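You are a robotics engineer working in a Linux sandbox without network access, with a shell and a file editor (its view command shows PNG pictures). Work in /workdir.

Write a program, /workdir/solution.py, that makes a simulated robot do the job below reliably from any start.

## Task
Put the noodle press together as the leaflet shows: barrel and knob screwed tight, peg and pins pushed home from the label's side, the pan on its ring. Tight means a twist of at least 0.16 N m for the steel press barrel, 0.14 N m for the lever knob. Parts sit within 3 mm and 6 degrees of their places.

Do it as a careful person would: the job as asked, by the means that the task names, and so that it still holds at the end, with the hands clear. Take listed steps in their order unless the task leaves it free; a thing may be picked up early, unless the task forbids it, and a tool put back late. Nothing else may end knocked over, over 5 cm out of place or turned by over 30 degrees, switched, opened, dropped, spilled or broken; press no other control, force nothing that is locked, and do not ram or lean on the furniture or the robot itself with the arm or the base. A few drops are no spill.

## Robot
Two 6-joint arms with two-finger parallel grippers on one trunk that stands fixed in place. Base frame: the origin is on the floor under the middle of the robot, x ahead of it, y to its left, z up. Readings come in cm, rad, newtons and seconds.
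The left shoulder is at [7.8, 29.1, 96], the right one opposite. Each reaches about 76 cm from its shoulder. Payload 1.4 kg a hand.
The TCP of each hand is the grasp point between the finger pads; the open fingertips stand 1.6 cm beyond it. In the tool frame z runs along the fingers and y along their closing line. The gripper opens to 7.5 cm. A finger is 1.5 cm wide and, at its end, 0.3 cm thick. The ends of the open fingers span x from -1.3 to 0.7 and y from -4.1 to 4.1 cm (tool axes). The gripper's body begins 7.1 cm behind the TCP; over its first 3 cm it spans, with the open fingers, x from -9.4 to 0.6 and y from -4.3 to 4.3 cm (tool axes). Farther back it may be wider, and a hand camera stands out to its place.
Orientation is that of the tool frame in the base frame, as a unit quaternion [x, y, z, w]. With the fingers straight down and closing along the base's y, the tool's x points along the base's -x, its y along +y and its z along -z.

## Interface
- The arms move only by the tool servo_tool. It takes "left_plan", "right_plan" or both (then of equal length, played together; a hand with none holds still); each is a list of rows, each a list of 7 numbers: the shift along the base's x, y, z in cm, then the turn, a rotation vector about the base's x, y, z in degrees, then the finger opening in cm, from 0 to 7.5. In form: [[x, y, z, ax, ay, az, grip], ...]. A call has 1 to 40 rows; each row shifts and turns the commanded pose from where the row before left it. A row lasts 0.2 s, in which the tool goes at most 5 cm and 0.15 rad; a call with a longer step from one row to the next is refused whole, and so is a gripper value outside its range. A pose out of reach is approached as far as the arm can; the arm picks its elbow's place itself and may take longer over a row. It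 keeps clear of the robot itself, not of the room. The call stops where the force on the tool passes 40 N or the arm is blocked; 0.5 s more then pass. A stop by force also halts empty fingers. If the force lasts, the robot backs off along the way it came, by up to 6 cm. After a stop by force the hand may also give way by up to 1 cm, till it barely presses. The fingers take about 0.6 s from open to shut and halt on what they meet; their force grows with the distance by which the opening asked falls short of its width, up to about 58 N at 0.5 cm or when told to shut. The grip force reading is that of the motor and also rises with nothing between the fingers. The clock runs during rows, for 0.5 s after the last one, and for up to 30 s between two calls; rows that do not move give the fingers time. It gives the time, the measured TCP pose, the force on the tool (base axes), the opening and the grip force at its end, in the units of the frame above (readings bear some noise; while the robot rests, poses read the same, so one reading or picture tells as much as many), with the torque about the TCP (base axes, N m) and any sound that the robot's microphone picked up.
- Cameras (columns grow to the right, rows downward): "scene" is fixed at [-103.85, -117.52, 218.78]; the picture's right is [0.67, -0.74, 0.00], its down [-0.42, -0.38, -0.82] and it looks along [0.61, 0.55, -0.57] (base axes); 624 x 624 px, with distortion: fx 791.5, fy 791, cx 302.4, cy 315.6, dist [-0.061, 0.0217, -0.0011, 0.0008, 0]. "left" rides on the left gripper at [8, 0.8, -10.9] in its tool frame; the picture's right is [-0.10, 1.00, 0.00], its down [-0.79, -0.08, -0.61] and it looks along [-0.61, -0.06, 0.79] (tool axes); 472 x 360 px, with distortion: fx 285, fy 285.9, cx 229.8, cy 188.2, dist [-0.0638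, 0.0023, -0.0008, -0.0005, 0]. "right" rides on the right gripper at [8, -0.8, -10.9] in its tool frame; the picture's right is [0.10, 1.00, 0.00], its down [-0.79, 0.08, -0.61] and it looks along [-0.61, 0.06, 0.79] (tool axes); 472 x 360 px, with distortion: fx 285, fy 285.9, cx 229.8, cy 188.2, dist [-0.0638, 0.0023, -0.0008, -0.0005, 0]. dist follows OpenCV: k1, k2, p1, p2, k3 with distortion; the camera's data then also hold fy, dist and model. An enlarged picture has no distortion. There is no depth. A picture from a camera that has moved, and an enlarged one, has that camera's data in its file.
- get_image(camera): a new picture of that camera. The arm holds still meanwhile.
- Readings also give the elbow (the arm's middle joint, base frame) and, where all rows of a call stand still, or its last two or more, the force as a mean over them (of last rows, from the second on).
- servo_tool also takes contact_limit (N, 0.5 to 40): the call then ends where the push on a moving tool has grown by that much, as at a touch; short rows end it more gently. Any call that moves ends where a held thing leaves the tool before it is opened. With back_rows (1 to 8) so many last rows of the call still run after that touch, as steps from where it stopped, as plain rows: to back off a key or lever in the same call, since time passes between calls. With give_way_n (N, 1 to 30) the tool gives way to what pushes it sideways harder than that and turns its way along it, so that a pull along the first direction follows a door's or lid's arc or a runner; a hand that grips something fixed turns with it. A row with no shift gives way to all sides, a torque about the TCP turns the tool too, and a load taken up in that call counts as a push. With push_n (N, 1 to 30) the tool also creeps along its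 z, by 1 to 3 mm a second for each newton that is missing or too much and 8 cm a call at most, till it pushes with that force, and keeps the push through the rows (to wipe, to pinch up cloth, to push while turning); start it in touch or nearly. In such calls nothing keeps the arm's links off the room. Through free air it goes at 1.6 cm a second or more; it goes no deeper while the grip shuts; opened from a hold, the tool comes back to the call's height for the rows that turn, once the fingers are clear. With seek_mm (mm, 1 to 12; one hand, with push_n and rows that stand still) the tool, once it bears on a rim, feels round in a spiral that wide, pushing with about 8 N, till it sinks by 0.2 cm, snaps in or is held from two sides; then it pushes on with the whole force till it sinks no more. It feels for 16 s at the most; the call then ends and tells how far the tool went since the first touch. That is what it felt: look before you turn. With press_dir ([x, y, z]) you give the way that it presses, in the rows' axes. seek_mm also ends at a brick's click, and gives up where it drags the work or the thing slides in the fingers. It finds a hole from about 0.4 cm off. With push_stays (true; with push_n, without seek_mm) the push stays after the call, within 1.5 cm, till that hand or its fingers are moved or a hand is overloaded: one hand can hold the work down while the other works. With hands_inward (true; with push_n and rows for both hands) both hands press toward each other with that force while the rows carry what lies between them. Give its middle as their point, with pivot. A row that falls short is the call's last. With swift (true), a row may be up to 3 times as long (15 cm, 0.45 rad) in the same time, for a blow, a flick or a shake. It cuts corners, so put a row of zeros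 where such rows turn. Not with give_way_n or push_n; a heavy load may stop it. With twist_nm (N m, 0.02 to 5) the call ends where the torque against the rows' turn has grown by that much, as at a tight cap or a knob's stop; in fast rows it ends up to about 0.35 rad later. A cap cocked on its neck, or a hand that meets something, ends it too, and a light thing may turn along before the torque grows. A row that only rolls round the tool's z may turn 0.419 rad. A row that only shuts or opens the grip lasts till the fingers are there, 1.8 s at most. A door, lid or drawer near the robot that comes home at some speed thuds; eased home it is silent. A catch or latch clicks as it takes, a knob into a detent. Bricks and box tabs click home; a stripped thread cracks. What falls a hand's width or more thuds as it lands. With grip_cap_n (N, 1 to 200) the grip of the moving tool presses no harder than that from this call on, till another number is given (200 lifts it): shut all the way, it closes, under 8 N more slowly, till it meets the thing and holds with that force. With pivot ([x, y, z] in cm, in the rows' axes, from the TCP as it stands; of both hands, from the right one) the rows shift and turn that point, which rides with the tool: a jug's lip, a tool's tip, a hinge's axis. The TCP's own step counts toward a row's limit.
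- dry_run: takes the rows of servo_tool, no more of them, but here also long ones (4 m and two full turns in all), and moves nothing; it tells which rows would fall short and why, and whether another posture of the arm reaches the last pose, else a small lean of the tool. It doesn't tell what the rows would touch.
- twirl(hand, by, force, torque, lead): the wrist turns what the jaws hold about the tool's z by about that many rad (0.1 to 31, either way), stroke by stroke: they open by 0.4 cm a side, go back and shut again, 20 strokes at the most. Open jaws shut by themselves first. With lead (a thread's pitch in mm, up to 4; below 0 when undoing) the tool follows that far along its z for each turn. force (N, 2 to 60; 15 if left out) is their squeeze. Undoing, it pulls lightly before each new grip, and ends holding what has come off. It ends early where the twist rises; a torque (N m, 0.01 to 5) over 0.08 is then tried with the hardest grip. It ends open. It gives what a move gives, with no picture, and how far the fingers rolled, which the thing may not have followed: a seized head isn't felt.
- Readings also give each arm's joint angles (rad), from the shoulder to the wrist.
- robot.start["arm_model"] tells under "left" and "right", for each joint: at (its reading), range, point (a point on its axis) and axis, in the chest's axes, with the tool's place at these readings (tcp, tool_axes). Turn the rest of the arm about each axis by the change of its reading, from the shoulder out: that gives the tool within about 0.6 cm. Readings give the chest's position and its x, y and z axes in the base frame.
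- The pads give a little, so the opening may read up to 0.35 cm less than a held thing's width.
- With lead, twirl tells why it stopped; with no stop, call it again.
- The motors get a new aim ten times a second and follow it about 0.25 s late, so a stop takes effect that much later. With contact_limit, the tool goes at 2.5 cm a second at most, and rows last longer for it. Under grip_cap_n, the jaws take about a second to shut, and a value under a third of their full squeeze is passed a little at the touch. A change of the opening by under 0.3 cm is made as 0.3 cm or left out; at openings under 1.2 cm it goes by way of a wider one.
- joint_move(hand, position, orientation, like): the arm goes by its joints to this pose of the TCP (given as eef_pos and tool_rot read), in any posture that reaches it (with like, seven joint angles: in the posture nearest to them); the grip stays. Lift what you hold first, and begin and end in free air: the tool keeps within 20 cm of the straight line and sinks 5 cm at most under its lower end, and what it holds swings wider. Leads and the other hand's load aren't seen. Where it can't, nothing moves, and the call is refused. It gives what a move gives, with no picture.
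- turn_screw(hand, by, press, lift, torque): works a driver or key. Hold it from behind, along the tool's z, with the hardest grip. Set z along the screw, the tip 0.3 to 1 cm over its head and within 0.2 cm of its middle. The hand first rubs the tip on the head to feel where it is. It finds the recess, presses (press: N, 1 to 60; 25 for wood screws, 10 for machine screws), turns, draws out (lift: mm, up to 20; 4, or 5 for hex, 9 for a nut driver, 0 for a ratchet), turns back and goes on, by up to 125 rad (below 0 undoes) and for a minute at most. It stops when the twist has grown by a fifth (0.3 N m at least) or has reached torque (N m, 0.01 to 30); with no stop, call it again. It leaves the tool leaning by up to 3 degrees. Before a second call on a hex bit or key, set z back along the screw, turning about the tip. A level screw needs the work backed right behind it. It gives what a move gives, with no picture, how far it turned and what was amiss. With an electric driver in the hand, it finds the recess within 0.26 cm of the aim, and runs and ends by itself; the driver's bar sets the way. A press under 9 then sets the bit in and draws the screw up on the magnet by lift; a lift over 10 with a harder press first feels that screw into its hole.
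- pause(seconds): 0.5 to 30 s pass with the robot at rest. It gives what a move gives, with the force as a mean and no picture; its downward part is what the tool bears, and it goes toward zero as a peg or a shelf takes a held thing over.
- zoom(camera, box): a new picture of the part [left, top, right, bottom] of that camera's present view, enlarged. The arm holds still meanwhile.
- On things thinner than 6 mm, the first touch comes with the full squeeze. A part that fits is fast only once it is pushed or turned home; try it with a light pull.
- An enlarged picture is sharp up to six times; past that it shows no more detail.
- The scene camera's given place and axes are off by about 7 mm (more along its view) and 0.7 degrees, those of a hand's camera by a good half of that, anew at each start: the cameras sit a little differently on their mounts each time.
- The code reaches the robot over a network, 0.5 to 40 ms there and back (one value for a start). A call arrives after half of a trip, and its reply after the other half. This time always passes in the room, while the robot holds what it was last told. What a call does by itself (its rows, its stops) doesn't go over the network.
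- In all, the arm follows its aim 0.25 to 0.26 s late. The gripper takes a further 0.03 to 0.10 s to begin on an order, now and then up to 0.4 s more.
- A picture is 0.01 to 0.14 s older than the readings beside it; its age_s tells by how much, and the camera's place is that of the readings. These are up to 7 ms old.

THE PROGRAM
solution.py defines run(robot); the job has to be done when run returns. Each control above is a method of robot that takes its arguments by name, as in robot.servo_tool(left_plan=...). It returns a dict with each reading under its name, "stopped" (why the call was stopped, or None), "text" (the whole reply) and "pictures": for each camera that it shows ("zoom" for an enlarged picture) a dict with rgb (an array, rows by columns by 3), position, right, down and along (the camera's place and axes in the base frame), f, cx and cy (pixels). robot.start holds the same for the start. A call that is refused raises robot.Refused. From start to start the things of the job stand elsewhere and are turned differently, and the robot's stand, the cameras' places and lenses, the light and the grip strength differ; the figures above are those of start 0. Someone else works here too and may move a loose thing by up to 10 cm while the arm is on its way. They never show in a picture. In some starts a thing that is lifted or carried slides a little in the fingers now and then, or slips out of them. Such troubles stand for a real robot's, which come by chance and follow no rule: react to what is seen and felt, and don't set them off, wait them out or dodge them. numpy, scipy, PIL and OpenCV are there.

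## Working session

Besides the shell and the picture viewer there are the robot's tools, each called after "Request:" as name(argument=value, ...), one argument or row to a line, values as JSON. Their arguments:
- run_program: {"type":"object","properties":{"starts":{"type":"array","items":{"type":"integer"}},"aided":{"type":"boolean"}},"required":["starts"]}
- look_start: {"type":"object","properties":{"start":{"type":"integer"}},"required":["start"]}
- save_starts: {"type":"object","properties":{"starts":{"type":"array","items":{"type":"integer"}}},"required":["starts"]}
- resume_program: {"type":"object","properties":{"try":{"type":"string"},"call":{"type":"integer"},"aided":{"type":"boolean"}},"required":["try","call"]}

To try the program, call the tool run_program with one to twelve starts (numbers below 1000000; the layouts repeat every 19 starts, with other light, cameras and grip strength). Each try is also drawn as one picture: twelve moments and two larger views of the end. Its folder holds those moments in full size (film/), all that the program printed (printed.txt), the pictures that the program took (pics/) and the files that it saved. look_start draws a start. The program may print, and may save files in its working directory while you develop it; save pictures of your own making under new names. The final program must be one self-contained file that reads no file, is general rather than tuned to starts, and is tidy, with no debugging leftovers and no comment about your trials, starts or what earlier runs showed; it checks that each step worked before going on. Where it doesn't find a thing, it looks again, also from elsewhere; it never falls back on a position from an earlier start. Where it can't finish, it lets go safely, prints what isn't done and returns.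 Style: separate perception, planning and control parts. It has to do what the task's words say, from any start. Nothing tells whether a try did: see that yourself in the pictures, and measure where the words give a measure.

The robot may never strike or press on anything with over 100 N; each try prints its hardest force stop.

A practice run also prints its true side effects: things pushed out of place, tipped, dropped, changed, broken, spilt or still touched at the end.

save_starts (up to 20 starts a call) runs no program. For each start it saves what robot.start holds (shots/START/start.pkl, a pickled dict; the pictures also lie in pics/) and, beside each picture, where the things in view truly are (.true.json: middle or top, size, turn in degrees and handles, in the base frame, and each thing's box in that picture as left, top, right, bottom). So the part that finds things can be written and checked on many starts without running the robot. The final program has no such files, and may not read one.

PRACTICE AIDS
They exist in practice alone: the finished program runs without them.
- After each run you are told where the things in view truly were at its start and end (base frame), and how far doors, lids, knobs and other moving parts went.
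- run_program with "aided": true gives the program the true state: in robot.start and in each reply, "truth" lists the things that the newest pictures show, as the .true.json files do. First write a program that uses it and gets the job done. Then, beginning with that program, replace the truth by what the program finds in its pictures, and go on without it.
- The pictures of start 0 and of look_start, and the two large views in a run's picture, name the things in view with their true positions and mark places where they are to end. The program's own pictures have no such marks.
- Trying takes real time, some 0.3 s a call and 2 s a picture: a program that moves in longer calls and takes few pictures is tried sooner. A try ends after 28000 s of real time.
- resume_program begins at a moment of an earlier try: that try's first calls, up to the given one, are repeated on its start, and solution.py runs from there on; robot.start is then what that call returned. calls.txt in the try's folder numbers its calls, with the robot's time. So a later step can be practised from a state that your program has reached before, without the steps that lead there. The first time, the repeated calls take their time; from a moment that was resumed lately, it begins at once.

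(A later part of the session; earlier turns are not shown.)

```bash
cd /workdir; grep -n "^class \|^def \|    def " src/e_plan.py; sed -n 1,135p src/e_plan.py
```

```text
14:class Stuck(Exception):
18:class Halted(Stuck):
22:class Space:
25:    def __init__(self, arm, solids, other, width, load=None):
34:    def joints(self, tools):
37:    def room(self, q):
40:    def gaps(self, q, bench=True):
46:    def _gaps(self, q, bench):
66:def straight(a, b, step=0.035):
70:def find_path(space, start, goal, margin=FREE, tries=500):
75:    def free_part(a, b):
82:    def is_free(a, b):
124:def backed(tools, distance):
128:def bench_gaps(tools, width):
135:def way_costs(space, ways, leeway=0.0):
153:def around(count):
190:def halfway_poses(kind, pose):
197:class Grasps:
202:    def __init__(self, kind, down, bold):
224:def opening(width):
233:class Step:
241:    def __init__(self, name, kind, seat, entry, guides=(), hover=0.5, aside=(0, 0, 0), tip=(0, 0, 0), opener=None,
255:    def liking(self, grasps):
298:def bench_ways(tools):
303:def basis(first, hint):
310:def footprint_gaps(places, points):
318:def place_of(pose):
322:def bench_poses(places):
330:def sliding_wrenches(poses, points):
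337:class Transfer:
340:    def __init__(self, body, arm, grasp, width, cost, spot=None):
344:class Planner:
345:    def __init__(self, room, arms):
351:    def partner(self, arm):
354:    def space(self, arm, width, but=(), other=None, load=False, unseen=True):
367:    def path(self, arm, goal, other):
377:    def view(self, arm, points, distances=(15, 30), shun=(), but=(), other=None, lowest=12, roam=False):
406:    def survey(self, arm, points, count):
430:    def grasps(self, kind, pose, bold=False):
437:    def costs(self, arm, ways, widths, but=(), snug=False, leeway=0.0):
445:    def clearance(self, transfer):
450:    def pick_costs(self, arm, body, grasps, leeway=0.0):
454:    def seat_costs(self, arm, step, body, poses, widths, stand, leeway=0.0):
464:    def roll_range(self, arm, tool, width, but):
473:    def backing(self, arm, step, other):
492:    def direct(self, body, step, leeway):
506:    def mending(self, body, step):
520:    def blockers(self, body):
535:    def spots(self, body, rest, keep_out, shunned):
550:    def handover(self, body, leeway):
579:    def relay(self, body, rest, step, keep_out, shunned=(), leeway=0.0):
585:        def prospects(arm, poses, widths, costs, leeway):
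594:        def checked(planner, arms, spot):
626:    def slide(self, body):
653:    def work_pose(self):
657:    def stand_is_placed(self):
661:    def future(self, step, parts=()):
669:    def work_costs(self, arm, step):
678:    def shadowed(self):
689:    def strokes(self, places, first_only=False):
725:    def stand_route(self):


# ======================================================================================
# Planning 1: clearance and paths
# ======================================================================================

TRUNK = (Shape().box(-12, 17, -46, 46, 76, 86, edges=False).box(-8, 5, -6, 6, 60, 150, edges=False)
         .box(0, 12.5, 24, 36, 85, 97, edges=False).box(0, 12.5, -36, -24, 85, 97, edges=False)
         .box(-9, 12, -13, 13, 142, 162, edges=False))
FINE, FREE = 0.1, 2.0
ROOM = 0.07


class Stuck(Exception):
    """A step that did not work out."""


class Halted(Stuck):
    """A move that the robot ended early."""


class Space:
    """The clearance of one arm, and of what it carries, from everything else."""

    def __init__(self, arm, solids, other, width, load=None):
        self.hand, self.calibration, self.other, self.width = arm.hand, arm.calibration, other, width
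        self.solids = [(shape, inv(pose), apply(pose, shape.middle), pad) for shape, pose, pad in solids]
        self.riding = hand_balls(width)
        self.riding[-len(HAND_BALLS):, 3] += 0.4
        self.outer = len(self.riding) - 2
        if load is not None:
            self.riding = np.vstack([self.riding, np.c_[load, np.zeros(len(load))]])

    def joints(self, tools):
        return self.calibration.inverse(tools)

    def room(self, q):
        return joint_room(q - self.calibration.offsets.value)

    def gaps(self, q, bench=True):
        """The least gap for each set of joint angles; gaps over 4 cm count as 4."""
        flat = np.reshape(q, (-1, 6))
        gaps = [self._gaps(flat[i:i + 400], bench) for i in range(0, len(flat), 400)]
        return np.concatenate(gaps + [np.zeros(0)]).reshape(np.shape(q)[:-1])

    def _gaps(self, q, bench):
        centres, radii = self.calibration.balls(q, self.riding)
        riders = len(self.riding)
        own = norm(centres[:, self.outer:riders, None] - centres[:, None, riders + 3:]) - radii[riders + 3:]
        least = np.minimum((own - radii[self.outer:riders, None]).min((1, 2)) + 1.0, 4.0)
        centres, radii = centres[:, :-3], radii[:-3] + 0.8 * (np.arange(len(radii) - 3) >= riders)
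        gaps = centres[..., 2] - radii - BENCH if bench else np.full(centres.shape[:2], 4.0)
        squares = (centres ** 2).sum(-1)
        for shape, back, middle, pad in self.solids:
            near = squares - 2 * centres @ middle + middle @ middle < (shape.radius + radii + pad + 4) ** 2
            if near.any():
                found = shape.distance(apply(back, centres[near])) - radii[np.nonzero(near)[1]] - pad
                gaps[near] = np.minimum(gaps[near], found)
        if self.other is not None:
            balls, sizes = self.other
            apart = np.sqrt(np.maximum(squares[..., None] - 2 * centres @ balls.T + (balls ** 2).sum(1), 0))
            gaps = np.minimum(gaps, (apart - sizes).min(-1) - radii - 0.6)
        return np.minimum(gaps.min(1), least)


def straight(a, b, step=0.035):
    return np.linspace(a, b, 2 + int(np.abs(b - a).max() / step))


def find_path(space, start, goal, margin=FREE, tries=500):
    """Corner points of a free path in joint space: two trees grow till they meet."""
    ends = np.array([start, goal])
    end_gaps, end_room = space.gaps(ends) - 0.15, np.minimum(space.room(ends), 0.03) - 1e-6

    def free_part(a, b):
        q = straight(a, b)
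        away = np.abs(q[:, None] - ends).max(-1)
        need = np.minimum((end_gaps + 7 * np.maximum(away - 0.04, 0)).min(1), margin)
        bad = (space.gaps(q) < need) | (space.room(q) < end_room.min())
        return q[:bad.argmax()] if bad.any() else q

    def is_free(a, b):
        return len(free_part(a, b)) == len(straight(a, b))

    if not end_gaps[1] > -0.5:
        raise Stuck("no room for the %s arm" % space.hand)
    if is_free(start, goal):
        return [start, goal]
    random = np.random.default_rng(1)
    trees = [[[start]], [[goal]]]
    for tree, end in zip(trees, ends):
        tool = space.calibration.forward(end)
        for way in (Z, -tool[:3, 2], (Z - tool[:3, 2]) / 2):
            branch = [end]
            for q in space.joints(np.array([moved(tool, d * way) for d in (3, 6, 10, 14, 18)])):
                if np.isnan(q).any() or not is_free(branch[-1], q):
                    break
                branch = branch + [q]
                tree.append(branch)
    for i in range(tries):
        near, far = (tree[random.integers(len(tree))][-1] for tree in trees[::1 - 2 * (i % 2)])
        target = near + random.uniform(-0.2, 0.6) * (far - near)
        target = target + (0, -0.2, -0.1, 0.1, 0, 0) + random.normal(size=6) * (0.08 + 0.08 * (i // 2 % 7))
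        target = np.clip(target, JOINT_LOW + 0.15, JOINT_HIGH - 0.15)
        for tree in trees[::1 - 2 * (i % 2)]:
            branch = min(tree, key=lambda b: norm(b[-1] - target))
            part = free_part(branch[-1], target)
            if len(part) < 3:
                break
            target = part[-1]
            tree.append(branch + [target])
        if norm(trees[0][-1][-1] - trees[1][-1][-1]) < 1e-9:
            path = trees[0][-1] + trees[1][-1][-2::-1]
            for _ in range(2):
                dense = [start] + [q for a, b in zip(path, path[1:]) for q in np.linspace(a, b, 4)[1:]]
                path, at = [start], 0
                while at < len(dense) - 1:
                    at = next((k for k in range(len(dense) - 1, at + 1, -1) if is_free(dense[at], dense[k])), at + 1)
                    path.append(dense[at])
            return path
    raise Stuck("no free path for the %s arm" % space.hand)


def backed(tools, distance):
    return moved(tools, -distance * tools[..., :3, 2])


def bench_gaps(tools, width):
    """How far the hand stays above the bench."""
    balls = hand_balls(2.0)
    lowest = ((balls[:, :3] @ tools[..., 2, :3, None])[..., 0] - balls[:, 3]).min(-1)
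    return tools[..., 2, 3] + lowest - np.abs(tools[..., 2, 1]) * (width - 2.0) / 2 - BENCH


def way_costs(space, ways, leeway=0.0):
```

```bash
cd /workdir; sed -n 135,345p src/e_plan.py
```

```text
def way_costs(space, ways, leeway=0.0):
    """Costs of ways (n x k tool poses); infinite where one is out of reach or not clear.

    The first and the last pose need not be met closely, so they may lie nearer to the joints' ends."""
    q = space.joints(ways)
    room = (space.room(q) + np.r_[0.06, np.zeros(q.shape[1] - 2), 0.06]).min(1) + min(0.15 * leeway, 0.04)
    good = (room > ROOM) & (np.abs(np.diff(np.nan_to_num(q), axis=1)).max((1, 2), initial=0) < 0.9)
    good &= bench_gaps(ways, space.width).min(1) + leeway > FINE
    costs = np.full(len(ways), np.inf)
    gaps = space.gaps(q[good], False).min(1, initial=4.0) + leeway
    costs[good] = np.where(gaps > FINE, 0.5 / (np.maximum(gaps, 0) + 0.4) + 0.15 / np.minimum(room[good], 0.4), np.inf)
    return costs


# ======================================================================================
# Planning 2: grasps, and the ways of the parts into the press (in the stand's frame)
# ======================================================================================

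def around(count):
    return [np.array([np.cos(a), np.sin(a), 0.0]) for a in np.arange(count) * np.pi / count]


# Holds: the point between the pads, the closing line, the width there, how far the fingers
# may reach below that point, and a cost.
HOLDS = {
    "stand": [((-9.5, 0, 17.0), Y, 1.8, 9.0, 0.0), ((-9.72, 0, 17.0), X, 3.55, 9.0, 2.0)],
    "die": [((0, 0, z), u, 4.8, dip, cost) for u in around(6)[1::2] for z, dip, cost in ((1.4, 0.4, 0.5), (0.9, 0.6, 0.0))],
    "barrel": [((0, 0, 3.5), u, 4.58, 9.0, 0.0) for u in around(12)],
    "plunger": [((0, 0, 9.0), Y, 3.5, 9.0, 0.0)] + [((0, 0, z), u, 3.5, 9.0, 0.5) for u in around(8) for z in (4.0, 6.0)],
    "upright": [((0, 0, 16.0), Y, 1.6, 0.9, 0.3), ((0, 0, 14.0), Y, 1.6, 9.0, 0.0), ((0, 0, 10.0), Y, 1.6, 9.0, 0.2),
                ((0, 0, 13.6), X, 4.0, 9.0, 0.3), ((0, 0, 10.0), X, 4.0, 9.0, 0.5)],
    "lever": [((x, 0, 1.4), Y, 1.8, 1.0, cost) for x, cost in ((-1.2, 0.0), (-3.3, 0.2), (-5.0, 0.7), (4.0, 1.0))],
    "head": [((0, 0, 1.0), X, 4.2, 0.7, 0.0)] + [((0, y, 1.0), X, 4.2, 0.7, 0.6) for y in (-2.0, 2.0)],
    "knob": [((0, 0, 2.3), u, 3.2, 9.0, 0.0) for u in around(12)],
    "pan": [((0, y, 3.1), X, 1.6, 1.0, cost) for y, cost in ((-7.0, 0.0), (-8.5, 0.3), (-10.0, 0.8))],
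    "pin": [((0, y, 0), X, 1.6, 0.55, cost) for y, cost in ((-1.1, 0.0), (-1.6, 0.2))],
    "peg": [((0, y, 0), X, 1.6, 0.55, cost) for y, cost in ((-1.1, 0.0), (-1.6, 0.2))],
}

# Holds that only serve to move a part on the bench.
MAKESHIFTS = {
    "die": ([((0, 0, 0.85), u, 5.45, 9.0, 2.0) for u in around(6)[::2]]
            + [(1.9 * side * u + 1.25 * Z, Z, 2.5, 9.0, 2.0) for u in around(6) for side in (1, -1)]),
    "barrel": [((0, 0, 2.5), u, 4.58, 9.0, 2.0) for u in around(12)],
    "plunger": [((0, 0, 1.5), u, 3.5, 9.0, 2.0) for u in around(8)],
    "upright": [((0, 0, z), u, width, 9.0, 2.0) for z in (3.0, 6.5) for u, width in ((X, 4.0), (Y, 1.6))],
    "lever": [((x, 0, 1.3), Z, 2.6, 9.0, 2.0 + abs(x) / 5) for x in (1.5, -1.5, -4.5, -7.5)],
    "head": [((0, 0, 1.45), Y, 1.7, 0.45, 2.0)] + [((x, y, 0.9), Z, 1.8, 9.0, 2.0) for x, y in oblong(-1.2, 1.2, -3.1, 3.1)],
    "pin": [((0, 3.5, 0), X, 0.8, 9.0, 5.0)],
    "peg": [((0, 3.5, 0), X, 0.8, 9.0, 5.0)],
    "pan": [(4.95 * side * u + 3.2 * Z, u, 0.6, 9.0, 3.0) for u in around(6) for side in (1, -1)],
}
PRESS_POINTS = {"lever": [(10.0, 0, 1.65), (-12.5, 0, 2.6)], "pan": [(0, -6.5, 3.7)], "head": [(0, 1.8, 1.0), (0, -1.8, 1.0)]}


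def halfway_poses(kind, pose):
    """The ways to put an upset part down that leave it no worse off, the most upright first."""
    like = SYMMETRY[kind][::len(SYMMETRY[kind]) // 8 + 1]
    poses = [p @ turned for p in rest_poses(kind)[1:] for turned in like if pose[2, 2] < p[2, 2] + 0.1]
    return sorted(poses, key=lambda p: -p[2, 2])


class Grasps:
    """All grasps of a kind of part: tool poses in its frame, widths and costs.

    Bold grasps are more finely spaced, and on narrow holds the hand may lean sideways."""

    def __init__(self, kind, down, bold):
        found, bottom = [], (np.vstack(SHAPES[kind].hulls) @ down).max()
        for (point, closing, width, dip, cost), tilt, side in itertools.product(
                HOLDS[kind] + MAKESHIFTS.get(kind, []), np.arange(-180, 180, 10 / 3 if bold else 10) * DEG, (1, -1)):
            z = turn(closing, tilt)[:3, :3] @ (Y if closing[2] else -Z)
            axes = np.array([np.cross(side * closing, z), side * closing, z]).T
            low = down @ axes
            if low[2] > -0.1 and abs(low[1]) < 0.2:
                middle, corner = np.array([0, 0, 0.4]), np.array([0.8 * np.clip(3 * low[0], -1, 1), 0, 1.6])
                excess = 0.8 * abs(low[0]) + 1.2 * low[2] - min(dip, bottom - down @ point - 0.25)
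                contact = middle + (corner - middle) * max(excess, 0) / max((corner - middle) @ low, 0.1)
                pose = frame(axes, -axes @ contact)
                balls = hand_balls(width)[-len(HAND_BALLS) if width < 1 else 0:]
                centres = apply(shift(*point) @ pose, balls[:, :3] - np.reshape((0, 1.5, 3), (3, 1, 1)) * Z)
                if (SHAPES[kind].distance(centres) - balls[:, 3]).min() > -0.2:
                    for lean in (0, -10, 10, -20, 20)[:1 + 2 * bold * ((1 < width < 2) + (kind in DRIVEN))]:
                        leaning = shift(*point) @ turn(unit(np.cross(closing, down)), lean * DEG) @ pose
                        found.append((leaning, width, cost + 0.5 * (1 - low[2]) + 0.1 * abs(lean)))
        self.poses, self.widths, self.costs = (np.array([grasp[i] for grasp in found]) for i in range(3))
        self.poses = self.poses.reshape(-1, 4, 4)


def opening(width):
    return min(width + 2.2, 7.5)


SYMMETRY = {"die": turns(Z, 6), "barrel": turns(Z, 24), "knob": turns(Z, 24), "plunger": turns(Z, 2),
            "upright": turns(Z, 2), "head": turns(Z, 2), "pin": turns(Y, 12), "peg": turns(Y, 12),
            "lever": turns(Z, 1), "pan": turns(Z, 1)}


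class Step:
    """A part's way into the press: it waits at the first pose, hovers, enters, and ends at the last.

    The guides are the parts that it enters; an opener is a stage of the way that comes before.
    It meets the rim with a lean about the stand's length, within aim (cm) and spin (degrees) of its line.
    It keeps a berth (cm) from a stop beside its seat till it is nearly down.
    At the end it is pressed firm (N), then the fingers part by the opening."""

    def __init__(self, name, kind, seat, entry, guides=(), hover=0.5, aside=(0, 0, 0), tip=(0, 0, 0), opener=None,
                 lean=0.0, aim=0.08, spin=2.5, firm=4.0, berth=(0, 0, 0), opening=0.9, tolerance=0.26):
        self.name, self.kind, self.guides, self.tip, self.hover = name, kind, guides, np.array(tip, float), hover
        self.aim, self.spin, self.berth = aim, spin, np.array(berth, float)
        self.firm, self.opening, self.tolerance = firm, opening, tolerance
        self.middle = opener.tip if opener else SHAPES[kind].middle * (0, 0, 1)
        self.seat, self.depth = shift(*seat), norm(entry)
        self.inward = -np.array(entry) / self.depth
        offsets = np.array([entry - 2.2 * self.inward + aside, entry - hover * self.inward, np.divide(entry, 2)]) + berth
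        self.way = np.array([moved(self.seat, offset) for offset in (*offsets, 0.0)])
        self.way[:2] = self.way[:2] @ shift(0, 0.015 * lean, 0) @ turn(X, -lean * DEG)
        self.stages = [opener, self] if opener else [self]
        self.route = np.concatenate([opener.way[:3], self.way[1:]]) if opener else self.way

    def liking(self, grasps):
        """Extra costs of grasps: a screw is held along its axis; a pin nearly in line, yet with its tip in sight."""
        costs = np.where(grasps.costs < 2, 0.0, np.inf)
        if self.kind in SCREWED:
            costs[grasps.poses[:, 2, 2] > -0.999] = np.inf
        if self.kind in DRIVEN:
            end_on = -unit(grasps.poses[:, :3] @ np.r_[EYE, 1])[:, 1]
            costs += np.where(end_on > 0.93, np.inf, 1.5 * (1 - grasps.poses[:, 1, 2]) + np.maximum(end_on, 0))
        return costs


SCREWED, DRIVEN = ("barrel", "knob"), ("peg", "pin")
UPRIGHTS = ["first upright", "second upright"]
STEPS = [
    Step("die", "die", (4, 0, 10.6), (0, 0, 0.8), spin=1.2),
    Step("barrel", "barrel", (4, 0, 12.3), (0, 0, 0.8), hover=1.0),
    Step("plunger", "plunger", (4, 0, 10.9), (0, 0, 6.4), aim=0.06, spin=0.8),
    Step("first upright", "upright", (-9.5, 1.8, 8.4), (0, 0, 3.0), aside=(0, 1.8, -0.7), lean=2.0, aim=0.05, spin=0.5),
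    Step("second upright", "upright", (-9.5, -1.8, 8.4), (0, 0, 3.0), aside=(0, -1.8, -0.7), lean=-2.0, aim=0.05, spin=0.5),
    Step("peg", "peg", (-9.5, -4.0, 9.9), (0, -8.4, 0), tip=(0, 8.4, 0)),
    Step("lever", "lever", (3.25, 0, 18.4), (0, 0, 2.6), ["plunger"], tip=(0.75, 0, 0), berth=(0.45, 0, 0), spin=1.0,
         opener=Step("lever's end", "lever", (3.7, 0, 22.0), (0, 0, 3.4), UPRIGHTS, tip=(-12.4, 0, 0), spin=1.0, firm=0)),
    Step("pivot pin", "pin", (-9.5, -2.6, 19.7), (0, -5.6, 0), ["second upright"], tip=(0, 5.6, 0)),
    Step("fork pin", "pin", (4.0, -1.75, 19.7), (0, -5.6, 0), ["plunger"], tip=(0, 5.6, 0)),
    Step("head block", "head", (-9.5, 0, 23.4), (0, 0, 2.0), UPRIGHTS, spin=0.8),
    Step("knob", "knob", (15.7, 0, 20.0), (0, 0, 1.0), ["lever"], hover=1.0),
    Step("pan", "pan", (4, 0, 1.6), (0, 0, 0.1), hover=0.7, aside=(0, -11.0, -1.5), firm=0, opening=3.0, tolerance=0.19),
]

# Where the other hand backs the press against a peg or pin: the face's y, the fingers' opening
# and the turns of their closing line about the pin, from upright, in degrees.
BACKINGS = {"peg": (4.0, 2.4, np.arange(0, 360, 15)), "pivot pin": (2.6, 2.4, np.arange(0, 360, 15)),
            "fork pin": (0.9, 4.6, (75, 90, 105, 255, 270, 285))}


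# ======================================================================================
# Planning 3: views, transfers and the moving of the stand
# ======================================================================================

WORK_POSE = np.array([41.0, 23.0, -157 * DEG])
PARKED = np.array([-0.95, 0.0, 1.65, 1.3, 1.57, 0.0])


def bench_ways(tools):
    """Tool poses of a pick from the bench: waiting, nearing, gripping, lifted."""
    return np.stack([backed(tools, 5.5), backed(tools, 2.5), tools, moved(tools, 3.5 * Z)], -3)


def basis(first, hint):
    first = first / norm(first)[:, None]
    second = np.cross(first, hint)
    second /= norm(second)[:, None]
    return np.stack([first, second, np.cross(first, second)], -1)


def footprint_gaps(places, points):
    """Distances from points to the stand's base for rows of (x, y, yaw)."""
    d = points[None, :, :2] - places[:, None, :2]
    c, s = np.cos(places[:, 2:]), np.sin(places[:, 2:])
    local = np.stack([d[..., 0] * c + d[..., 1] * s, d[..., 1] * c - d[..., 0] * s], -1)
    return norm(np.maximum(np.abs(local) - (15, 7.5), 0))


def place_of(pose):
    return np.r_[pose[:2, 3], yaw_of(pose)]


def bench_poses(places):
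    poses = np.tile(np.eye(4), (len(places), 1, 1))
    c, s = np.cos(places[:, 2]), np.sin(places[:, 2])
    poses[:, 0, 0], poses[:, 0, 1], poses[:, 1, 0], poses[:, 1, 1] = c, -s, s, c
    poses[:, :2, 3], poses[:, 2, 3] = places[:, :2], BENCH
    return poses


def sliding_wrenches(poses, points):
    """The forces (N), and torques (N m) about the given points, that slide the stand through its poses."""
    feet = np.array([apply(pose, at_height(oblong(-15, 15, -7.5, 7.5), 0)) for pose in poses])
    forces = 1.0 * unit(np.gradient(feet, axis=0) * (1, 1, 0) + 1e-9)
    return np.hstack([forces.sum(1), np.cross(feet - points[:, None], forces).sum(1) * (0, 0, 0.01)])


class Transfer:
    """Which arm takes a part and how; spot is set where it only goes to another place on the bench."""

    def __init__(self, body, arm, grasp, width, cost, spot=None):
        self.body, self.arm, self.grasp, self.width, self.cost, self.spot = body, arm, grasp, width, cost, spot


class Planner:
    def __init__(self, room, arms):
```

```bash
cd /workdir; sed -n 345,655p src/e_plan.py
```

```text
    def __init__(self, room, arms):
        self.room, self.arms = room, arms
        self.random = np.random.default_rng(0)
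        self.known_grasps = {}
        self.unrest = 0.0

    def partner(self, arm):
        return self.arms[HANDS[1 - HANDS.index(arm.hand)]]

    def space(self, arm, width, but=(), other=None, load=False, unseen=True):
        """The other arm is taken to be at the given joint angles; if there are none, parked."""
        partner = self.partner(arm)
        riding = hand_balls(partner.width)
        if partner.held:
            skin = apply(partner.held.local(), partner.held.shape.skin)
            riding = np.vstack([riding, np.c_[skin, np.full(len(skin), 0.5)]])
        centres, radii = partner.calibration.balls(np.reshape(PARKED if other is None else other, (-1, 6)), riding)
        balls = centres.reshape(-1, 3), np.tile(radii, len(centres))
        carried = apply(arm.held.local(), arm.held.shape.skin) if load and arm.held else None
        unknown = [(UNSEEN, np.eye(4), 0.0)] if self.room.missing and unseen else []
        return Space(arm, self.room.solids(but) + [(TRUNK, np.eye(4), 0.0)] + unknown, balls, width, carried)

    def path(self, arm, goal, other):
        """A path with as wide a berth as can be had; a load gets more, as it may slide in the fingers."""
        space = self.space(arm, max(arm.width, arm.grip), other=other, load=True)
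        for margin in (3.5, FREE) if arm.held else (FREE,):
            try:
                return find_path(space, arm.joints(), goal, margin, tries=120)
            except Stuck:
                pass
        return find_path(space, arm.joints(), goal, margin=1.2)

    def view(self, arm, points, distances=(15, 30), shun=(), but=(), other=None, lowest=12, roam=False):
        """Joint angles from which the arm's camera sees the points, across the shunned directions."""
        n, target = 8000, points.mean(0)
        rise, side = self.random.uniform(lowest, 80, n) * DEG, self.random.uniform(0, 2 * np.pi, n)
        out = np.c_[np.cos(rise) * np.cos(side), np.cos(rise) * np.sin(side), np.sin(rise)]
        distance = self.random.uniform(*distances, n)
        bearing = self.random.uniform((-0.25, -0.36, 1), (0.25, -0.2, 1), (n, 3))
        cameras = np.tile(np.eye(4), (n, 1, 1))
        cameras[:, :3, :3] = basis(-out, self.random.normal(size=(n, 3))) @ np.swapaxes(basis(bearing, X), 1, 2)
        cameras[:, :3, 3] = target + distance[:, None] * out
        space = self.space(arm, arm.width, other=other)
        q = space.joints(cameras @ inv(arm.camera))
        costs = distance / 30 + 0.25 * np.abs(q - arm.joints()).max(1) + sum(1.5 * (out @ u) ** 2 for u in shun)
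        if roam:
            costs -= 0.6 * np.minimum(np.abs(q - arm.joints())[:, 3:], 1.3).sum(1)
        order = np.flatnonzero(space.room(q) > 0.1)
        solids = [(b.shape, b.pose()) for b in self.room.bodies if b not in but and not isinstance(b.carrier, Arm)]
        partner = self.partner(arm)
        screens = [partner.calibration.balls(at, hand_balls(partner.width)) for at in ([PARKED] if other is None else other[:2])]
        for point in points:
            eyes = cameras[order, :3, 3] + 1.2 * self.random.normal(size=(3, len(order), 3))
            costs[order] += 6 / len(points) * hidden_from(point, eyes.reshape(-1, 3), solids, screens).reshape(3, -1).mean(0)
        order = order[np.argsort(costs[order])]
        for batch in np.array_split(order, len(order) // 100 + 1):
            free = batch[space.gaps(q[batch]) > FREE + 0.4]
            if len(free):
                return q[free[0]]
        raise Stuck("no view for the %s camera" % arm.hand)

    def survey(self, arm, points, count):
        """Joint angles of views that together show points on the bench from several sides."""
        space = self.space(arm, 0)
        q = self.random.uniform((-0.7, -0.6, 0.6, -1.3, 0.6, -1.7), (1.2, 1.0, 2.3, 1.4, 2.5, 1.7), (40000, 6))
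        cameras = arm.calibration.forward(q) @ arm.camera
        q = q[(cameras[:, 2, 2] < -0.6) & (cameras[:, 2, 3] > BENCH + 24) & (cameras[:, 2, 3] < BENCH + 52)][:2500]
        q = q[space.gaps(q) > FREE + 0.4][:700]
        cameras = arm.calibration.forward(q) @ arm.camera
        rays = points - cameras[:, None, :3, 3]
        ranges = norm(rays)
        rays /= ranges[..., None]
        u, v, w = np.moveaxis(rays @ cameras[:, :3, :3], -1, 0)
        worth = (np.abs(u) < 0.74 * w) & (v > -0.58 * w) & (v < 0.3 * w) & (np.abs(u) > 0.7 * (v + 0.16 * w))
        worth = worth * np.clip(45 / ranges, 0, 1) ** 2 * np.clip(-2.5 * rays[..., 2] - 0.9, 0, 1)
        chosen, novelty = [], np.ones(worth.shape)
        for _ in range(count):
            i = (worth * novelty).sum(1).argmax()
            novelty *= 1 - worth[i] * (0.45 + 0.55 * np.exp(-norm(rays - rays[i]) ** 2 / 0.15))
            chosen.append(q[i])
        tour = [arm.joints()]
        while chosen:
            tour.append(chosen.pop(int(norm(np.array(chosen) - tour[-1]).argmin())))
        return tour[1:]

    def grasps(self, kind, pose, bold=False):
        down = np.round(-pose[2, :3] * 4) / 4
        key = (kind, bold, *down)
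        if key not in self.known_grasps:
            self.known_grasps[key] = Grasps(kind, -Z if down[2] < -0.9 else -pose[2, :3], bold)
        return self.known_grasps[key]

    def costs(self, arm, ways, widths, but=(), snug=False, leeway=0.0):
        """Costs of ways for open fingers; snug fingers are open by just enough to let go."""
        costs = np.full(len(ways), np.inf)
        for width in set(widths):
            space = self.space(arm, width + 0.7 if snug else opening(width), but)
            costs[widths == width] = way_costs(space, ways[widths == width], leeway=leeway)
        return costs

    def clearance(self, transfer):
        """How near the arm comes to other things as it takes a part from where that is now believed to be."""
        space = self.space(transfer.arm, opening(transfer.width), [transfer.body])
        return space.gaps(space.joints(bench_ways(transfer.body.pose() @ transfer.grasp)[1:3]), bench=False).min()

    def pick_costs(self, arm, body, grasps, leeway=0.0):
        costs = grasps.costs + self.unrest * self.random.random(len(grasps.costs))
        return costs + self.costs(arm, bench_ways(body.pose() @ grasps.poses), grasps.widths, [body], leeway=leeway)

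    def seat_costs(self, arm, step, body, poses, widths, stand, leeway=0.0):
        """Costs of taking a part into the press, for each grasp and each of the part's like turns."""
        held = (SYMMETRY[step.kind][None] @ poses[:, None]).reshape(-1, 4, 4)
        ways = (stand @ step.route)[None] @ held[:, None]
        ways = np.concatenate([ways, backed(ways[:, -1:], 3.5)], 1)
        costs = self.costs(arm, ways, np.repeat(widths, len(SYMMETRY[step.kind])), [body], True, leeway)
        if step.kind in SCREWED:
            costs += np.nan_to_num(2 - SIDE[arm.hand] * arm.calibration.inverse(ways[:, 1])[:, 5])
        return costs.reshape(len(poses), -1)

    def roll_range(self, arm, tool, width, but):
        """How far the tool can roll back and on about its own z."""
        angles, space = np.arange(-45, 46) * 0.1, self.space(arm, width, but)
        q = space.joints(np.array([tool @ turn(Z, a) for a in angles]))
        good = space.room(q) > 0.1
        good[good] = space.gaps(q[good]) > FINE
        good[1:] &= np.abs(np.diff(np.nan_to_num(q), axis=0)).max(1) < 0.5
        return -0.1 * np.cumprod(good[44::-1]).sum(), 0.1 * np.cumprod(good[46:]).sum()

    def backing(self, arm, step, other):
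        """A tool pose with the fingertips on the far face, either side of a pin, and their point of touch."""
        stand, options = self.room.stand.pose(), []
        face, width, spins = BACKINGS[step.name]
        far = shift(step.seat[0, 3], face, step.seat[2, 3])
        for spin, tilt in itertools.product(np.array(spins) * DEG, np.arange(-50, 51, 10) * DEG):
            touch = np.array([0.8 * np.clip(-6 * tilt, -1, 1), 0, 1.6])
            options.append((stand @ far @ turn(Y, spin) @ turn(X, np.pi / 2) @ turn(Y, tilt) @ shift(*-touch), touch))
        tools, inward = np.array([tool for tool, _ in options]), stand[:3, :3] @ step.inward
        space = self.space(arm, width, other=other)
        costs = way_costs(space, np.stack([moved(tools, d * inward) for d in (4.0, 0.7, 2.0)], 1))
        pusher = apply(self.partner(arm).calibration.forward(other[-1]), HAND_BALLS[:, :3])
        for i in np.flatnonzero(np.isfinite(costs)):
            levers = jacobian(arm.hand, space.joints(tools[i]), options[i][1])[:3].T @ inward
            costs[i] += 0.1 * norm(levers[3:]) + 10 / (norm(apply(tools[i], HAND_BALLS[:, :3])[:, None] - pusher).min() - 3)
        if not np.isfinite(costs.min()):
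            raise Stuck("no room to back the press")
        return options[costs.argmin()]

    def direct(self, body, step, leeway):
        """The best way to take a part from where it lies straight into the press, or None."""
        best, grasps = None, self.grasps(body.kind, body.pose(), leeway > 0)
        for arm in self.arms.values():
            costs = self.pick_costs(arm, body, grasps) + step.liking(grasps)
            few = np.argsort(costs)[:min(np.isfinite(costs).sum(), 1200 // len(SYMMETRY[step.kind]))]
            if len(few):
                costs = costs[few] + self.seat_costs(arm, step, body, grasps.poses[few], grasps.widths[few],
                                                     self.room.stand.pose(), leeway).min(1)
                i = few[costs.argmin()]
                if costs.min() < (best.cost if best else np.inf):
                    best = Transfer(body, arm, grasps.poses[i], grasps.widths[i], costs.min())
        return best

    def mending(self, body, step):
        """The best grasp of a part that is in the press."""
        grasps, options = self.grasps(body.kind, np.eye(4)), []
        costs = grasps.costs + step.liking(grasps) + self.unrest * self.random.random(len(grasps.costs))
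        few = np.flatnonzero(np.isfinite(costs))
        for arm in self.arms.values():
            found = costs[few, None] + self.seat_costs(arm, step, body, grasps.poses[few], grasps.widths[few], self.room.stand.pose())
            i, k = np.unravel_index(found.argmin(), found.shape)
            options.append(Transfer(body, arm, SYMMETRY[body.kind][k] @ grasps.poses[few[i]], grasps.widths[few[i]], found.min()))
        best = min(options, key=lambda t: t.cost)
        if np.isinf(best.cost):
            raise Stuck("no way to take the %s again" % step.name)
        return best

    def blockers(self, body):
        """The loose parts that lie in the way of the best grasp of a part."""
        grasps = self.grasps(body.kind, body.pose(), bold=True)
        near = [b for b in self.room.loose() if b is not body and norm(b.middle() - body.middle()) < 18 + b.shape.radius]
        ways, options = bench_ways(body.pose() @ grasps.poses), []
        for arm in self.arms.values():
            costs = grasps.costs + self.costs(arm, ways, grasps.widths, [body] + near)
            few = np.argsort(costs)[:min(np.isfinite(costs).sum(), 60)]
            hits = {b: np.isinf(self.costs(arm, ways[few], grasps.widths[few], [body] + [o for o in near if o is not b]))
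                    for b in near}
            for k, i in enumerate(few):
                blocking = [b for b in near if hits[b][k]]
                options.append((costs[i] + 3 * len(blocking), blocking))
        return min(options, key=lambda o: o[0], default=(0, []))[1]

    def spots(self, body, rest, keep_out, shunned):
        """Free poses for a part on the bench, and a cost for each."""
        places = np.c_[self.random.choice(self.room.bench, 3500), self.random.uniform(-np.pi, np.pi, 3500)]
        poses = bench_poses(places) @ shift(*-apply(rest, body.shape.middle)[:2], 0) @ rest
        skin = body.shape.skin[np.unique(np.round(apply(rest, body.shape.skin)[:, :2] / 1.5), axis=0, return_index=True)[1]]
        points = skin @ np.swapaxes(poses[:, :3, :3], 1, 2) + poses[:, None, :3, 3]
        taken = [apply(b.pose(), b.shape.skin)[:, :2] for b in self.room.bodies if b is not body]
        gaps = cKDTree(np.vstack(taken + [self.room.off_bench])).query(points[..., :2], distance_upper_bound=8)[0].min(1)
        good = np.flatnonzero(gaps > 2.8)
        room = footprint_gaps(keep_out, points[good].reshape(-1, 3)).min(0).reshape(len(good), -1).min(1, initial=9)
        for other in shunned:
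            room[norm(points[good, :, :2] - other.middle()[:2]).min(1, initial=99) < 12] = 0
        good, room = good[room > 3.0], room[room > 3.0]
        return poses[good], 3 / np.minimum(gaps[good], 8) + 3 / room

    def handover(self, body, leeway):
        """Transfers by which one hand lifts an upset part and the other takes it the right way up, or None."""
        upright = shift(0, 0, BENCH) @ rest_poses(body.kind)[0]
        now, later, pairs = self.grasps(body.kind, body.pose(), leeway > 0), self.grasps(body.kind, upright), []
        takes = np.flatnonzero((bench_gaps(upright @ later.poses, later.widths + 2.2) > FINE) & (later.poses[:, 2, 2] < -0.7))
        radii = hand_balls(0)[:, 3]
        taking = np.array([apply(later.poses[k], hand_balls(opening(later.widths[k]))[:, :3]) for k in takes])
        for giver in self.arms.values():
            costs = self.pick_costs(giver, body, now, leeway)
            for i in self.random.permutation(np.flatnonzero(np.isfinite(costs)))[:60]:
                giving = apply(now.poses[i], hand_balls(now.widths[i] + 1)[:, :3])
                gaps = (norm(taking[:, :, None] - giving) - radii - radii[:, None]).min((1, 2))
                pairs += [(costs[i] + later.costs[k] + 2 / min(gap, 3), giver, i, k) for k, gap in zip(takes, gaps) if gap > 0.7]
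        for _, giver, i, k in sorted(pairs, key=lambda pair: pair[0])[:40]:
            taker, spots = self.partner(giver), np.tile(np.eye(4), (12000, 1, 1))
            spots[:, :3, :3] = Rotation.from_quat(self.random.normal(size=(len(spots), 4))).as_matrix()
            spots[:, :3, 3] = self.random.uniform((30, -20, 86), (50, 15, 108), (len(spots), 3))
            tools = {giver: spots @ now.poses[i], taker: spots @ later.poses[k]}
            q = {arm: arm.calibration.inverse(np.stack([tool, backed(tool, 5.5)], 1)) for arm, tool in tools.items()}
            room = np.min([self.space(arm, 0).room(q[arm]).min(1) for arm in q], 0)
            for n in np.argsort(-room)[:min((room > 0.2).sum(), 20)]:
                rest = self.space(taker, opening(later.widths[k]), [body])
                arms = Space(taker, [], giver.calibration.balls(q[giver][n, 0], HAND_BALLS), later.widths[k])
                if min(rest.gaps(q[taker][n]).min(), arms.gaps(q[taker][n]).min() + 2,
                       self.space(giver, now.widths[i], [body]).gaps(q[giver][n]).min()) > 2.5:
                    return (Transfer(body, giver, now.poses[i], now.widths[i], 0.0, spots[n]),
                            Transfer(body, taker, later.poses[k], later.widths[k], 0.0))
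        return None

    def relay(self, body, rest, step, keep_out, shunned=(), leeway=0.0):
        """The best way to put a part down elsewhere, lying in a given way, so that it can go on from there, or None."""
        spots, spot_costs = self.spots(body, rest, keep_out, shunned)
        if not len(spots):
            return None

        def prospects(arm, poses, widths, costs, leeway):
            costs = np.where(bench_gaps(spots[0] @ poses, widths + 2.2) + leeway > FINE, costs, np.inf)
            few = np.argsort(costs)[:min(np.isfinite(costs).sum(), 40)]
            space = self.space(arm, 0)
            room = space.room(space.joints(bench_ways(spots[:, None] @ poses[few])[..., (0, 2, 3), :, :]))
            room = (room + (0.06, 0, 0.06)).min(-1)
            rough = np.where(room > ROOM, costs[few] + 0.15 / np.clip(room, ROOM, 0.4), np.inf)
            return arm, poses[few], widths[few], costs[few], leeway, rough

        def checked(planner, arms, spot):
            options = [(np.inf, None, None, None)]
            for arm, poses, widths, costs, leeway, rough in arms:
                top = np.argsort(rough[spot])[:min(np.isfinite(rough[spot]).sum(), 8)]
                found = planner.costs(arm, bench_ways(spots[spot] @ poses[top]), widths[top], [body], leeway=leeway)
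                options += [(cost, arm, poses[i], widths[i]) for cost, i in zip(costs[top] + found, top)]
            return min(options, key=lambda o: o[0])

        arms = self.arms.values()
        if isinstance(body.carrier, Arm):
            puts = [prospects(body.carrier, inv(body.local())[None], np.array([body.carrier.held_width]), np.zeros(1), 0.6)]
        else:
            now = self.grasps(body.kind, body.pose(), leeway > 0)
            puts = [prospects(a, now.poses, now.widths, self.pick_costs(a, body, now, leeway), leeway) for a in arms]
        if not any(np.isfinite(p[-1]).any() for p in puts):
            return None
        later, future = self.grasps(body.kind, rest), self.future(step, self.room.loose())
        righting = np.where(bench_gaps(shift(0, 0, BENCH) @ rest_poses(body.kind)[0] @ later.poses, 2.0) > FINE, later.costs, np.inf)
        takes = [prospects(a, later.poses, later.widths, self.work_costs(a, step) if rest[2, 2] > 0.88 else righting, 0.0)
                 for a in arms]
        put, take = (np.min([p[-1].min(1, initial=np.inf) for p in side], 0) for side in (puts, takes))
        idle = 30 + norm(spots[:, :2, 3] - (38, 10)) / 4
        rough, best = spot_costs + put + np.minimum(take, idle), None
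        for spot in np.argsort(rough)[:min(np.isfinite(rough).sum(), 60)]:
            if best and best.cost < rough[spot] + 0.4:
                break
            cost, arm, grasp, width = checked(self, puts, spot)
            cost += spot_costs[spot] + min(checked(future, takes, spot)[0], idle[spot])
            if cost < (best.cost if best else np.inf):
                best = Transfer(body, arm, grasp, width, cost, spots[spot])
        return best

    def slide(self, body):
        """An arm, its tool's poses and its point of touch to draw a low part nearer with the fingertips."""
        pose = body.pose()
        skin, tips = apply(pose, body.shape.skin), hand_balls(0.0)
        tops = apply(pose, np.reshape(PRESS_POINTS.get(body.kind, []), (-1, 3)))
        if body.is_upset():
            tops = np.unique([hold[0] for hold in HOLDS[body.kind] + MAKESHIFTS.get(body.kind, [])], axis=0)
            tops = at_height(apply(pose, tops)[:, :2], skin[:, 2].max())
        others = [apply(b.pose(), b.shape.skin)[:, :2] for b in self.room.bodies if b is not body]
        taken, options = cKDTree(np.vstack(others)), []
        for arm, top in itertools.product(self.arms.values(), tops):
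            bearing, space = np.arctan2(*(top - arm_base(arm.hand))[1::-1]), self.space(arm, 0, [body])
            tools = np.array([turn(Z, bearing + yaw * DEG) @ turn(Y, (180 - tilt) * DEG) @ turn(Z, roll * DEG)
                              for yaw in (-15, 0, 15) for tilt in range(10, 71, 5) for roll in (0, -20, 20, -45, 45, -90, 90)])
            touches = np.clip(-3 * tools[:, 2, :3], -1, 1) * (0.75, 0.3, 0) + 1.6 * Z
            tools[:, :3, 3] = top - (tools[:, :3, :3] @ touches[..., None])[..., 0]
            clear = [(body.shape.distance(apply(inv(pose) @ tool, tips[:, :3])) - tips[:, 3]).min() > -0.15 for tool in tools]
            for aside, length in itertools.product(range(-60, 61, 20), (4, 7, 10, 13)):
                pull = -length * turn(Z, bearing + aside * DEG)[:3, 0]
                gap = taken.query(skin[:, :2] + np.linspace(0.2, 1, 8)[:, None, None] * pull[:2])[0].min()
                ways = np.stack([moved(tools, d) for d in (3 * Z, 0 * Z, pull / 2, pull, pull + 3 * Z)], 1)
                costs = way_costs(space, ways) + 2 * tools[:, 2, 2] + 3 / (min(gap, 3) + 0.2) - 0.3 * length * np.cos(aside * DEG)
                costs = np.where(clear, costs, np.inf)
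                options.append((costs.min(), arm, ways[costs.argmin()], touches[costs.argmin()]))
        best = min(options, key=lambda o: o[0], default=[np.inf])
        return best[1:] if np.isfinite(best[0]) else None

    def work_pose(self):
        """Where the stand will be for the steps to come."""
        return self.room.stand.pose() if self.stand_is_placed() else on_bench(*WORK_POSE)
```

```bash
cd /workdir; grep -n "SHAPES = " src/a_geometry.py; sed -n '/^def .*shape\|^SHAPES/,/^}/p' src/a_geometry.py | head -90
```

```text
287:SHAPES = {
def stand_shape():
    s = Shape().box(-14.93, 14.93, -7.5, 7.5, 0, 1.4).box(-13.97, 13.97, -4, 4, 7.12, 11.38)
    s.box(-11.46, -7.96, -0.9, 0.9, 11.4, 18.35).box(-11.46, -10.89, -0.9, 0.9, 18.35, 19.78)
    s.loop(at_height(hexagon(5.17, 4), 11.4)).ring((4, 0, 1.6), 4.58).ring((4, 0, 1.6), 4.37)
    s.loop([(-5.56, -4, 7.75), (1.48, -4, 7.75), (1.48, -4, 10.6), (-5.56, -4, 10.6)])
    for side, leg in ((1, 10.55), (-1, -12.9)):
        s.prism([(-6.2, 1.6), (6.2, 1.6), (3.72, 7.12), (-3.72, 7.12)], leg, leg + 2.8, axis=0)
        s.loop(at_height(oblong(-11.53, -7.47, side * 0.97, side * 2.63), 11.4))
        s.ring((-9.5, side * 4, 9.9), 0.43, axis=1)
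    return s


def upright_shape():
    s = Shape().box(-2, 2, -0.8, 0.8, 0.15, 15).box(-1.2, 1.2, -0.8, 0.8, 15, 16.85)
    for y, z in itertools.product((-0.8, 0.8), (1.5, 11.3)):
        s.ring((0, y, z), 0.43, axis=1)
    return s


def plunger_shape():
    s = Shape().lathe([(1.75, 0.1), (1.75, 7.5)], [0, 1])
    for side in (1, -1):
        s.box(-1.3, 1.3, side * 0.95, side * 1.75, 6.9, 10.1).ring((0, side * 1.75, 8.8), 0.43, axis=1)
    return s


def lever_shape():
    thick = [(10.5, 0), (-13.42, 0), (-14.05, 0.63), (-14.05, 1.97), (-13.42, 2.6), (2.75, 2.6), (10.5, 1.6)]
    s = Shape().prism(thick[1:] + [(14.05, 1.6), (14.05, 0)], -0.9, 0.9, axis=1, solid=False)
    s.prism(thick, -0.9, 0.9, axis=1, edges=False).box(10.5, 14.05, -0.9, 0.9, 0, 1.6, edges=False)
    s.lathe([(0.3, 1.6), (0.3, 2.55)], [1], at=(12.45, 0, 0))
    arc = np.linspace(-np.pi / 2, np.pi / 2, 6)
    for y in (-0.9, 0.9):
        s.ring((-12.75, y, 1.3), 0.43, axis=1)
        s.loop([(0.77 + k * (0.3 + 0.43 * np.cos(a)), y, 1.3 + k * 0.43 * np.sin(a)) for k in (1, -1) for a in arc])
    return s


def head_shape():
    s = Shape().box(-2.1, 2.1, -3.8, 3.8, 0, 1.8, solid=False).box(-2.1, 2.1, -0.85, 0.85, 0, 1.8, edges=False)
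    for side in (1, -1):
        s.box(-2.1, 2.1, side * 2.76, side * 3.8, 0, 1.8, edges=False).box(side * 1.35, side * 2.1, -3.8, 3.8, 0, 1.8, edges=False)
    for side, z in itertools.product((1, -1), (0, 1.8)):
        s.loop(at_height(oblong(-1.35, 1.35, side * 0.85, side * 2.76), z))
    return s


def pin_shape(length, head):
    """Origin at the underside of the head."""
    tip = length - head
    s = Shape().lathe([(0.8, -head), (0.8, 0)], [0, 1], axis=1)
    return s.lathe([(0.4, 0), (0.4, tip - 0.55), (0.13, tip)], [2], axis=1)


def knob_shape():
    s = Shape().lathe([(0.9, 0), (0.9, 1.0)], [0])
    return s.lathe([(0.9, 1.0), (1.52, 1.53), (1.6, 1.72), (1.6, 2.78), (1.5, 2.97), (0.78, 3.5)], [], bends=range(1, 6))


def gripper_shape(width):
    """What the hand's own camera sees of the gripper, in the tool frame."""
    s = Shape().box(-9.4, 0.8, -5, 5, -8.5, -5.5, edges=False)
    levels = [(-0.9, 0.0, 0.35, 1.65), (-3.6, 0.0, 1.3, -1.0), (-9.4, 0.1, 3.2, -4.5), (-9.4, 0.1, 3.2, -6.6)]
    for side, part in itertools.product((1, -1), (levels[:2], levels[1:])):
        s.solid([(x, side * (width / 2 + y), z) for back, *ys, z in part for x in (back, 0.8) for y in ys])
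    return s


SHAPES = {
    "stand": stand_shape(),
    "die": Shape().prism(hexagon(4.8), 0.1, 1.65).lathe([(2.06, 1.7), (2.06, 2.5)], [0, 1]).ring((0, 0, 2.5), 1.77),
    "barrel": (Shape().lathe([(2.52, 0), (2.52, 0.8)], [0, 1]).lathe([(2.29, 0.9), (2.29, 5)], [1])
               .ring((0, 0, 5), 1.77)),
    "plunger": plunger_shape(),
    "upright": upright_shape(),
    "peg": pin_shape(10.2, 1.8),
    "lever": lever_shape(),
    "pin": pin_shape(7.4, 1.8),
    "head": head_shape(),
    "knob": knob_shape(),
    "pan": (Shape().lathe([(4.05, 0), (4.88, 1.08), (5.2, 3.95)], [2], bends=[0, 1])
            .box(-0.78, 0.78, -12.38, -5.22, 2.5, 3.65)),
    "rest": Shape().box(-7, 7, -2.2, 2.2, 0, 2),
    "block": Shape().box(-4, 4, -6, 6, 0, 2.6),
    "leaflet": (Shape().prism([(-9.65, 0), (9.65, 0), (3.75, 26.5)], -21, 21, axis=0, edges=False)
                .loop([(-21, -9.65, 0), (21, -9.65, 0), (21, 3.75, 26.5), (-21, 3.75, 26.5)])),
}
```

```bash
cd /workdir; sed -n '/^def fit(/,/^def rough/p' src/c1_vision.py | head -150; cat /tmp/a4.py
```

```text
def fit(pictures, targets, bodies, also=(), fixed=False, lead=None):
    """Fit the targets' poses, unless they are fixed, and other unknowns to the pictures, the lead camera's first.

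    Gives each target's quality of fit and number of edge points."""
    adjustment = Adjustment([b.error for b in targets if not fixed] + list(also))
    trials = [adjustment.match(p, b, bodies) for b, p in itertools.product(targets, pictures) if not p.enlarged]
    pairs = [(m.body, m.picture) for m in sorted(trials, key=lambda m: (m.picture.camera != lead, -m.quality ** 2 * m.count))]
    matches = []
    for body, picture in pairs + [(b, p) for b, p in itertools.product(targets, pictures) if p.enlarged]:
        match = adjustment.match(picture, body, bodies, 1.5 if matches else 1.0)
        if match.quality > 0.25:
            matches.append(match)
            adjustment.solve(matches, rounds=1)
    matches = [adjustment.match(p, b, bodies, 3.0) for p in pictures for b in targets]
    matches = [m for m in matches if m.count]
    adjustment.solve([m for m in matches if m.quality > 0.2])
    result = {}
    for body in targets:
        own = [m for m in matches if m.body is body]
        count = sum(m.count for m in own)
        result[body] = (sum(m.agreement() * m.count for m in own) / max(count, 1), count)
    return result


def fit_jointly(pictures, targets, bodies, also):
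    """The best of the fits that begin with either hand's camera, as one view alone may mislead."""
    unknowns, tries = [b.error for b in targets] + list(also), []
    start = [u.value for u in unknowns]
    for lead in (None, *HANDS):
        assign(unknowns, start)
        found = fit(pictures, targets, bodies, also, lead=lead)
        tries.append((sum(quality * count / (count + 100) for quality, count in found.values()), found, [u.value for u in unknowns]))
    say("leads", [round(t[0], 2) for t in tries])
    _, found, values = max(tries, key=lambda t: t[0])
    assign(unknowns, values)
    return found
exec(open('/workdir/dev/off.py').read())
import re,sys
def case(run):
    job=ck(run,'fork_pin'); log=open('/workdir/runs/%s/log.txt'%run).read()
    m=list(re.finditer(r'\[(\d+)\] fetch head block left \S+ \[(.*?)\]',log))[-1]; z=np.array(m[2].split(),float)
    c=int(re.search(r'\[(\d+)\] (hold|SLID) head',log[m.end():])[1])
    P=list(pictures_of(run,job,c-3,c).values()); arm=job.arms['left']
    for a,b in ((0,2),(1,3)): P[b].stances=P[a].stances=P[0].stances
    for p in P: p.stance=p.stances[p.camera]; p.unknowns=[p.mount]+p.stance.unknowns
    for h in HANDS: job.arms[h].stance=P[0].stances[h]
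    head=[b for b in job.room.bodies if b.kind=='head'][0]; g=Grasps('head',-Z,True); best=[]
    for i in np.flatnonzero((g.poses[:,:3,2]@unit(z)>.9997)&(g.costs<2)):
        head.put(np.eye(4),HELD_SPREAD,inv(g.poses[i]),arm); best.append((fit(P,[head],job.room.bodies)[head][0],i))
    head.put(np.eye(4),HELD_SPREAD,inv(g.poses[max(best)[1]]),arm); arm.held=head
    job.sights=P
    return job,arm,head,P,inv(g.poses[max(best)[1]])
if __name__=='__main__':
  for s in sys.argv[1:]:
    job,arm,head,P,nom=case('039_start'+s)
    job.check_hold(arm,P); 
    for k in range(2):
        job.measure(arm,STEPS[9],head,HELD_SPREAD); print('   total',untwist(head.local()@inv(nom)))
  cv2.imwrite('/tmp/v.png',sheet(P,[job.room.stand,head]+[job.room.seated[u] for u in UPRIGHTS],job.room.bodies)[...,::-1])
```

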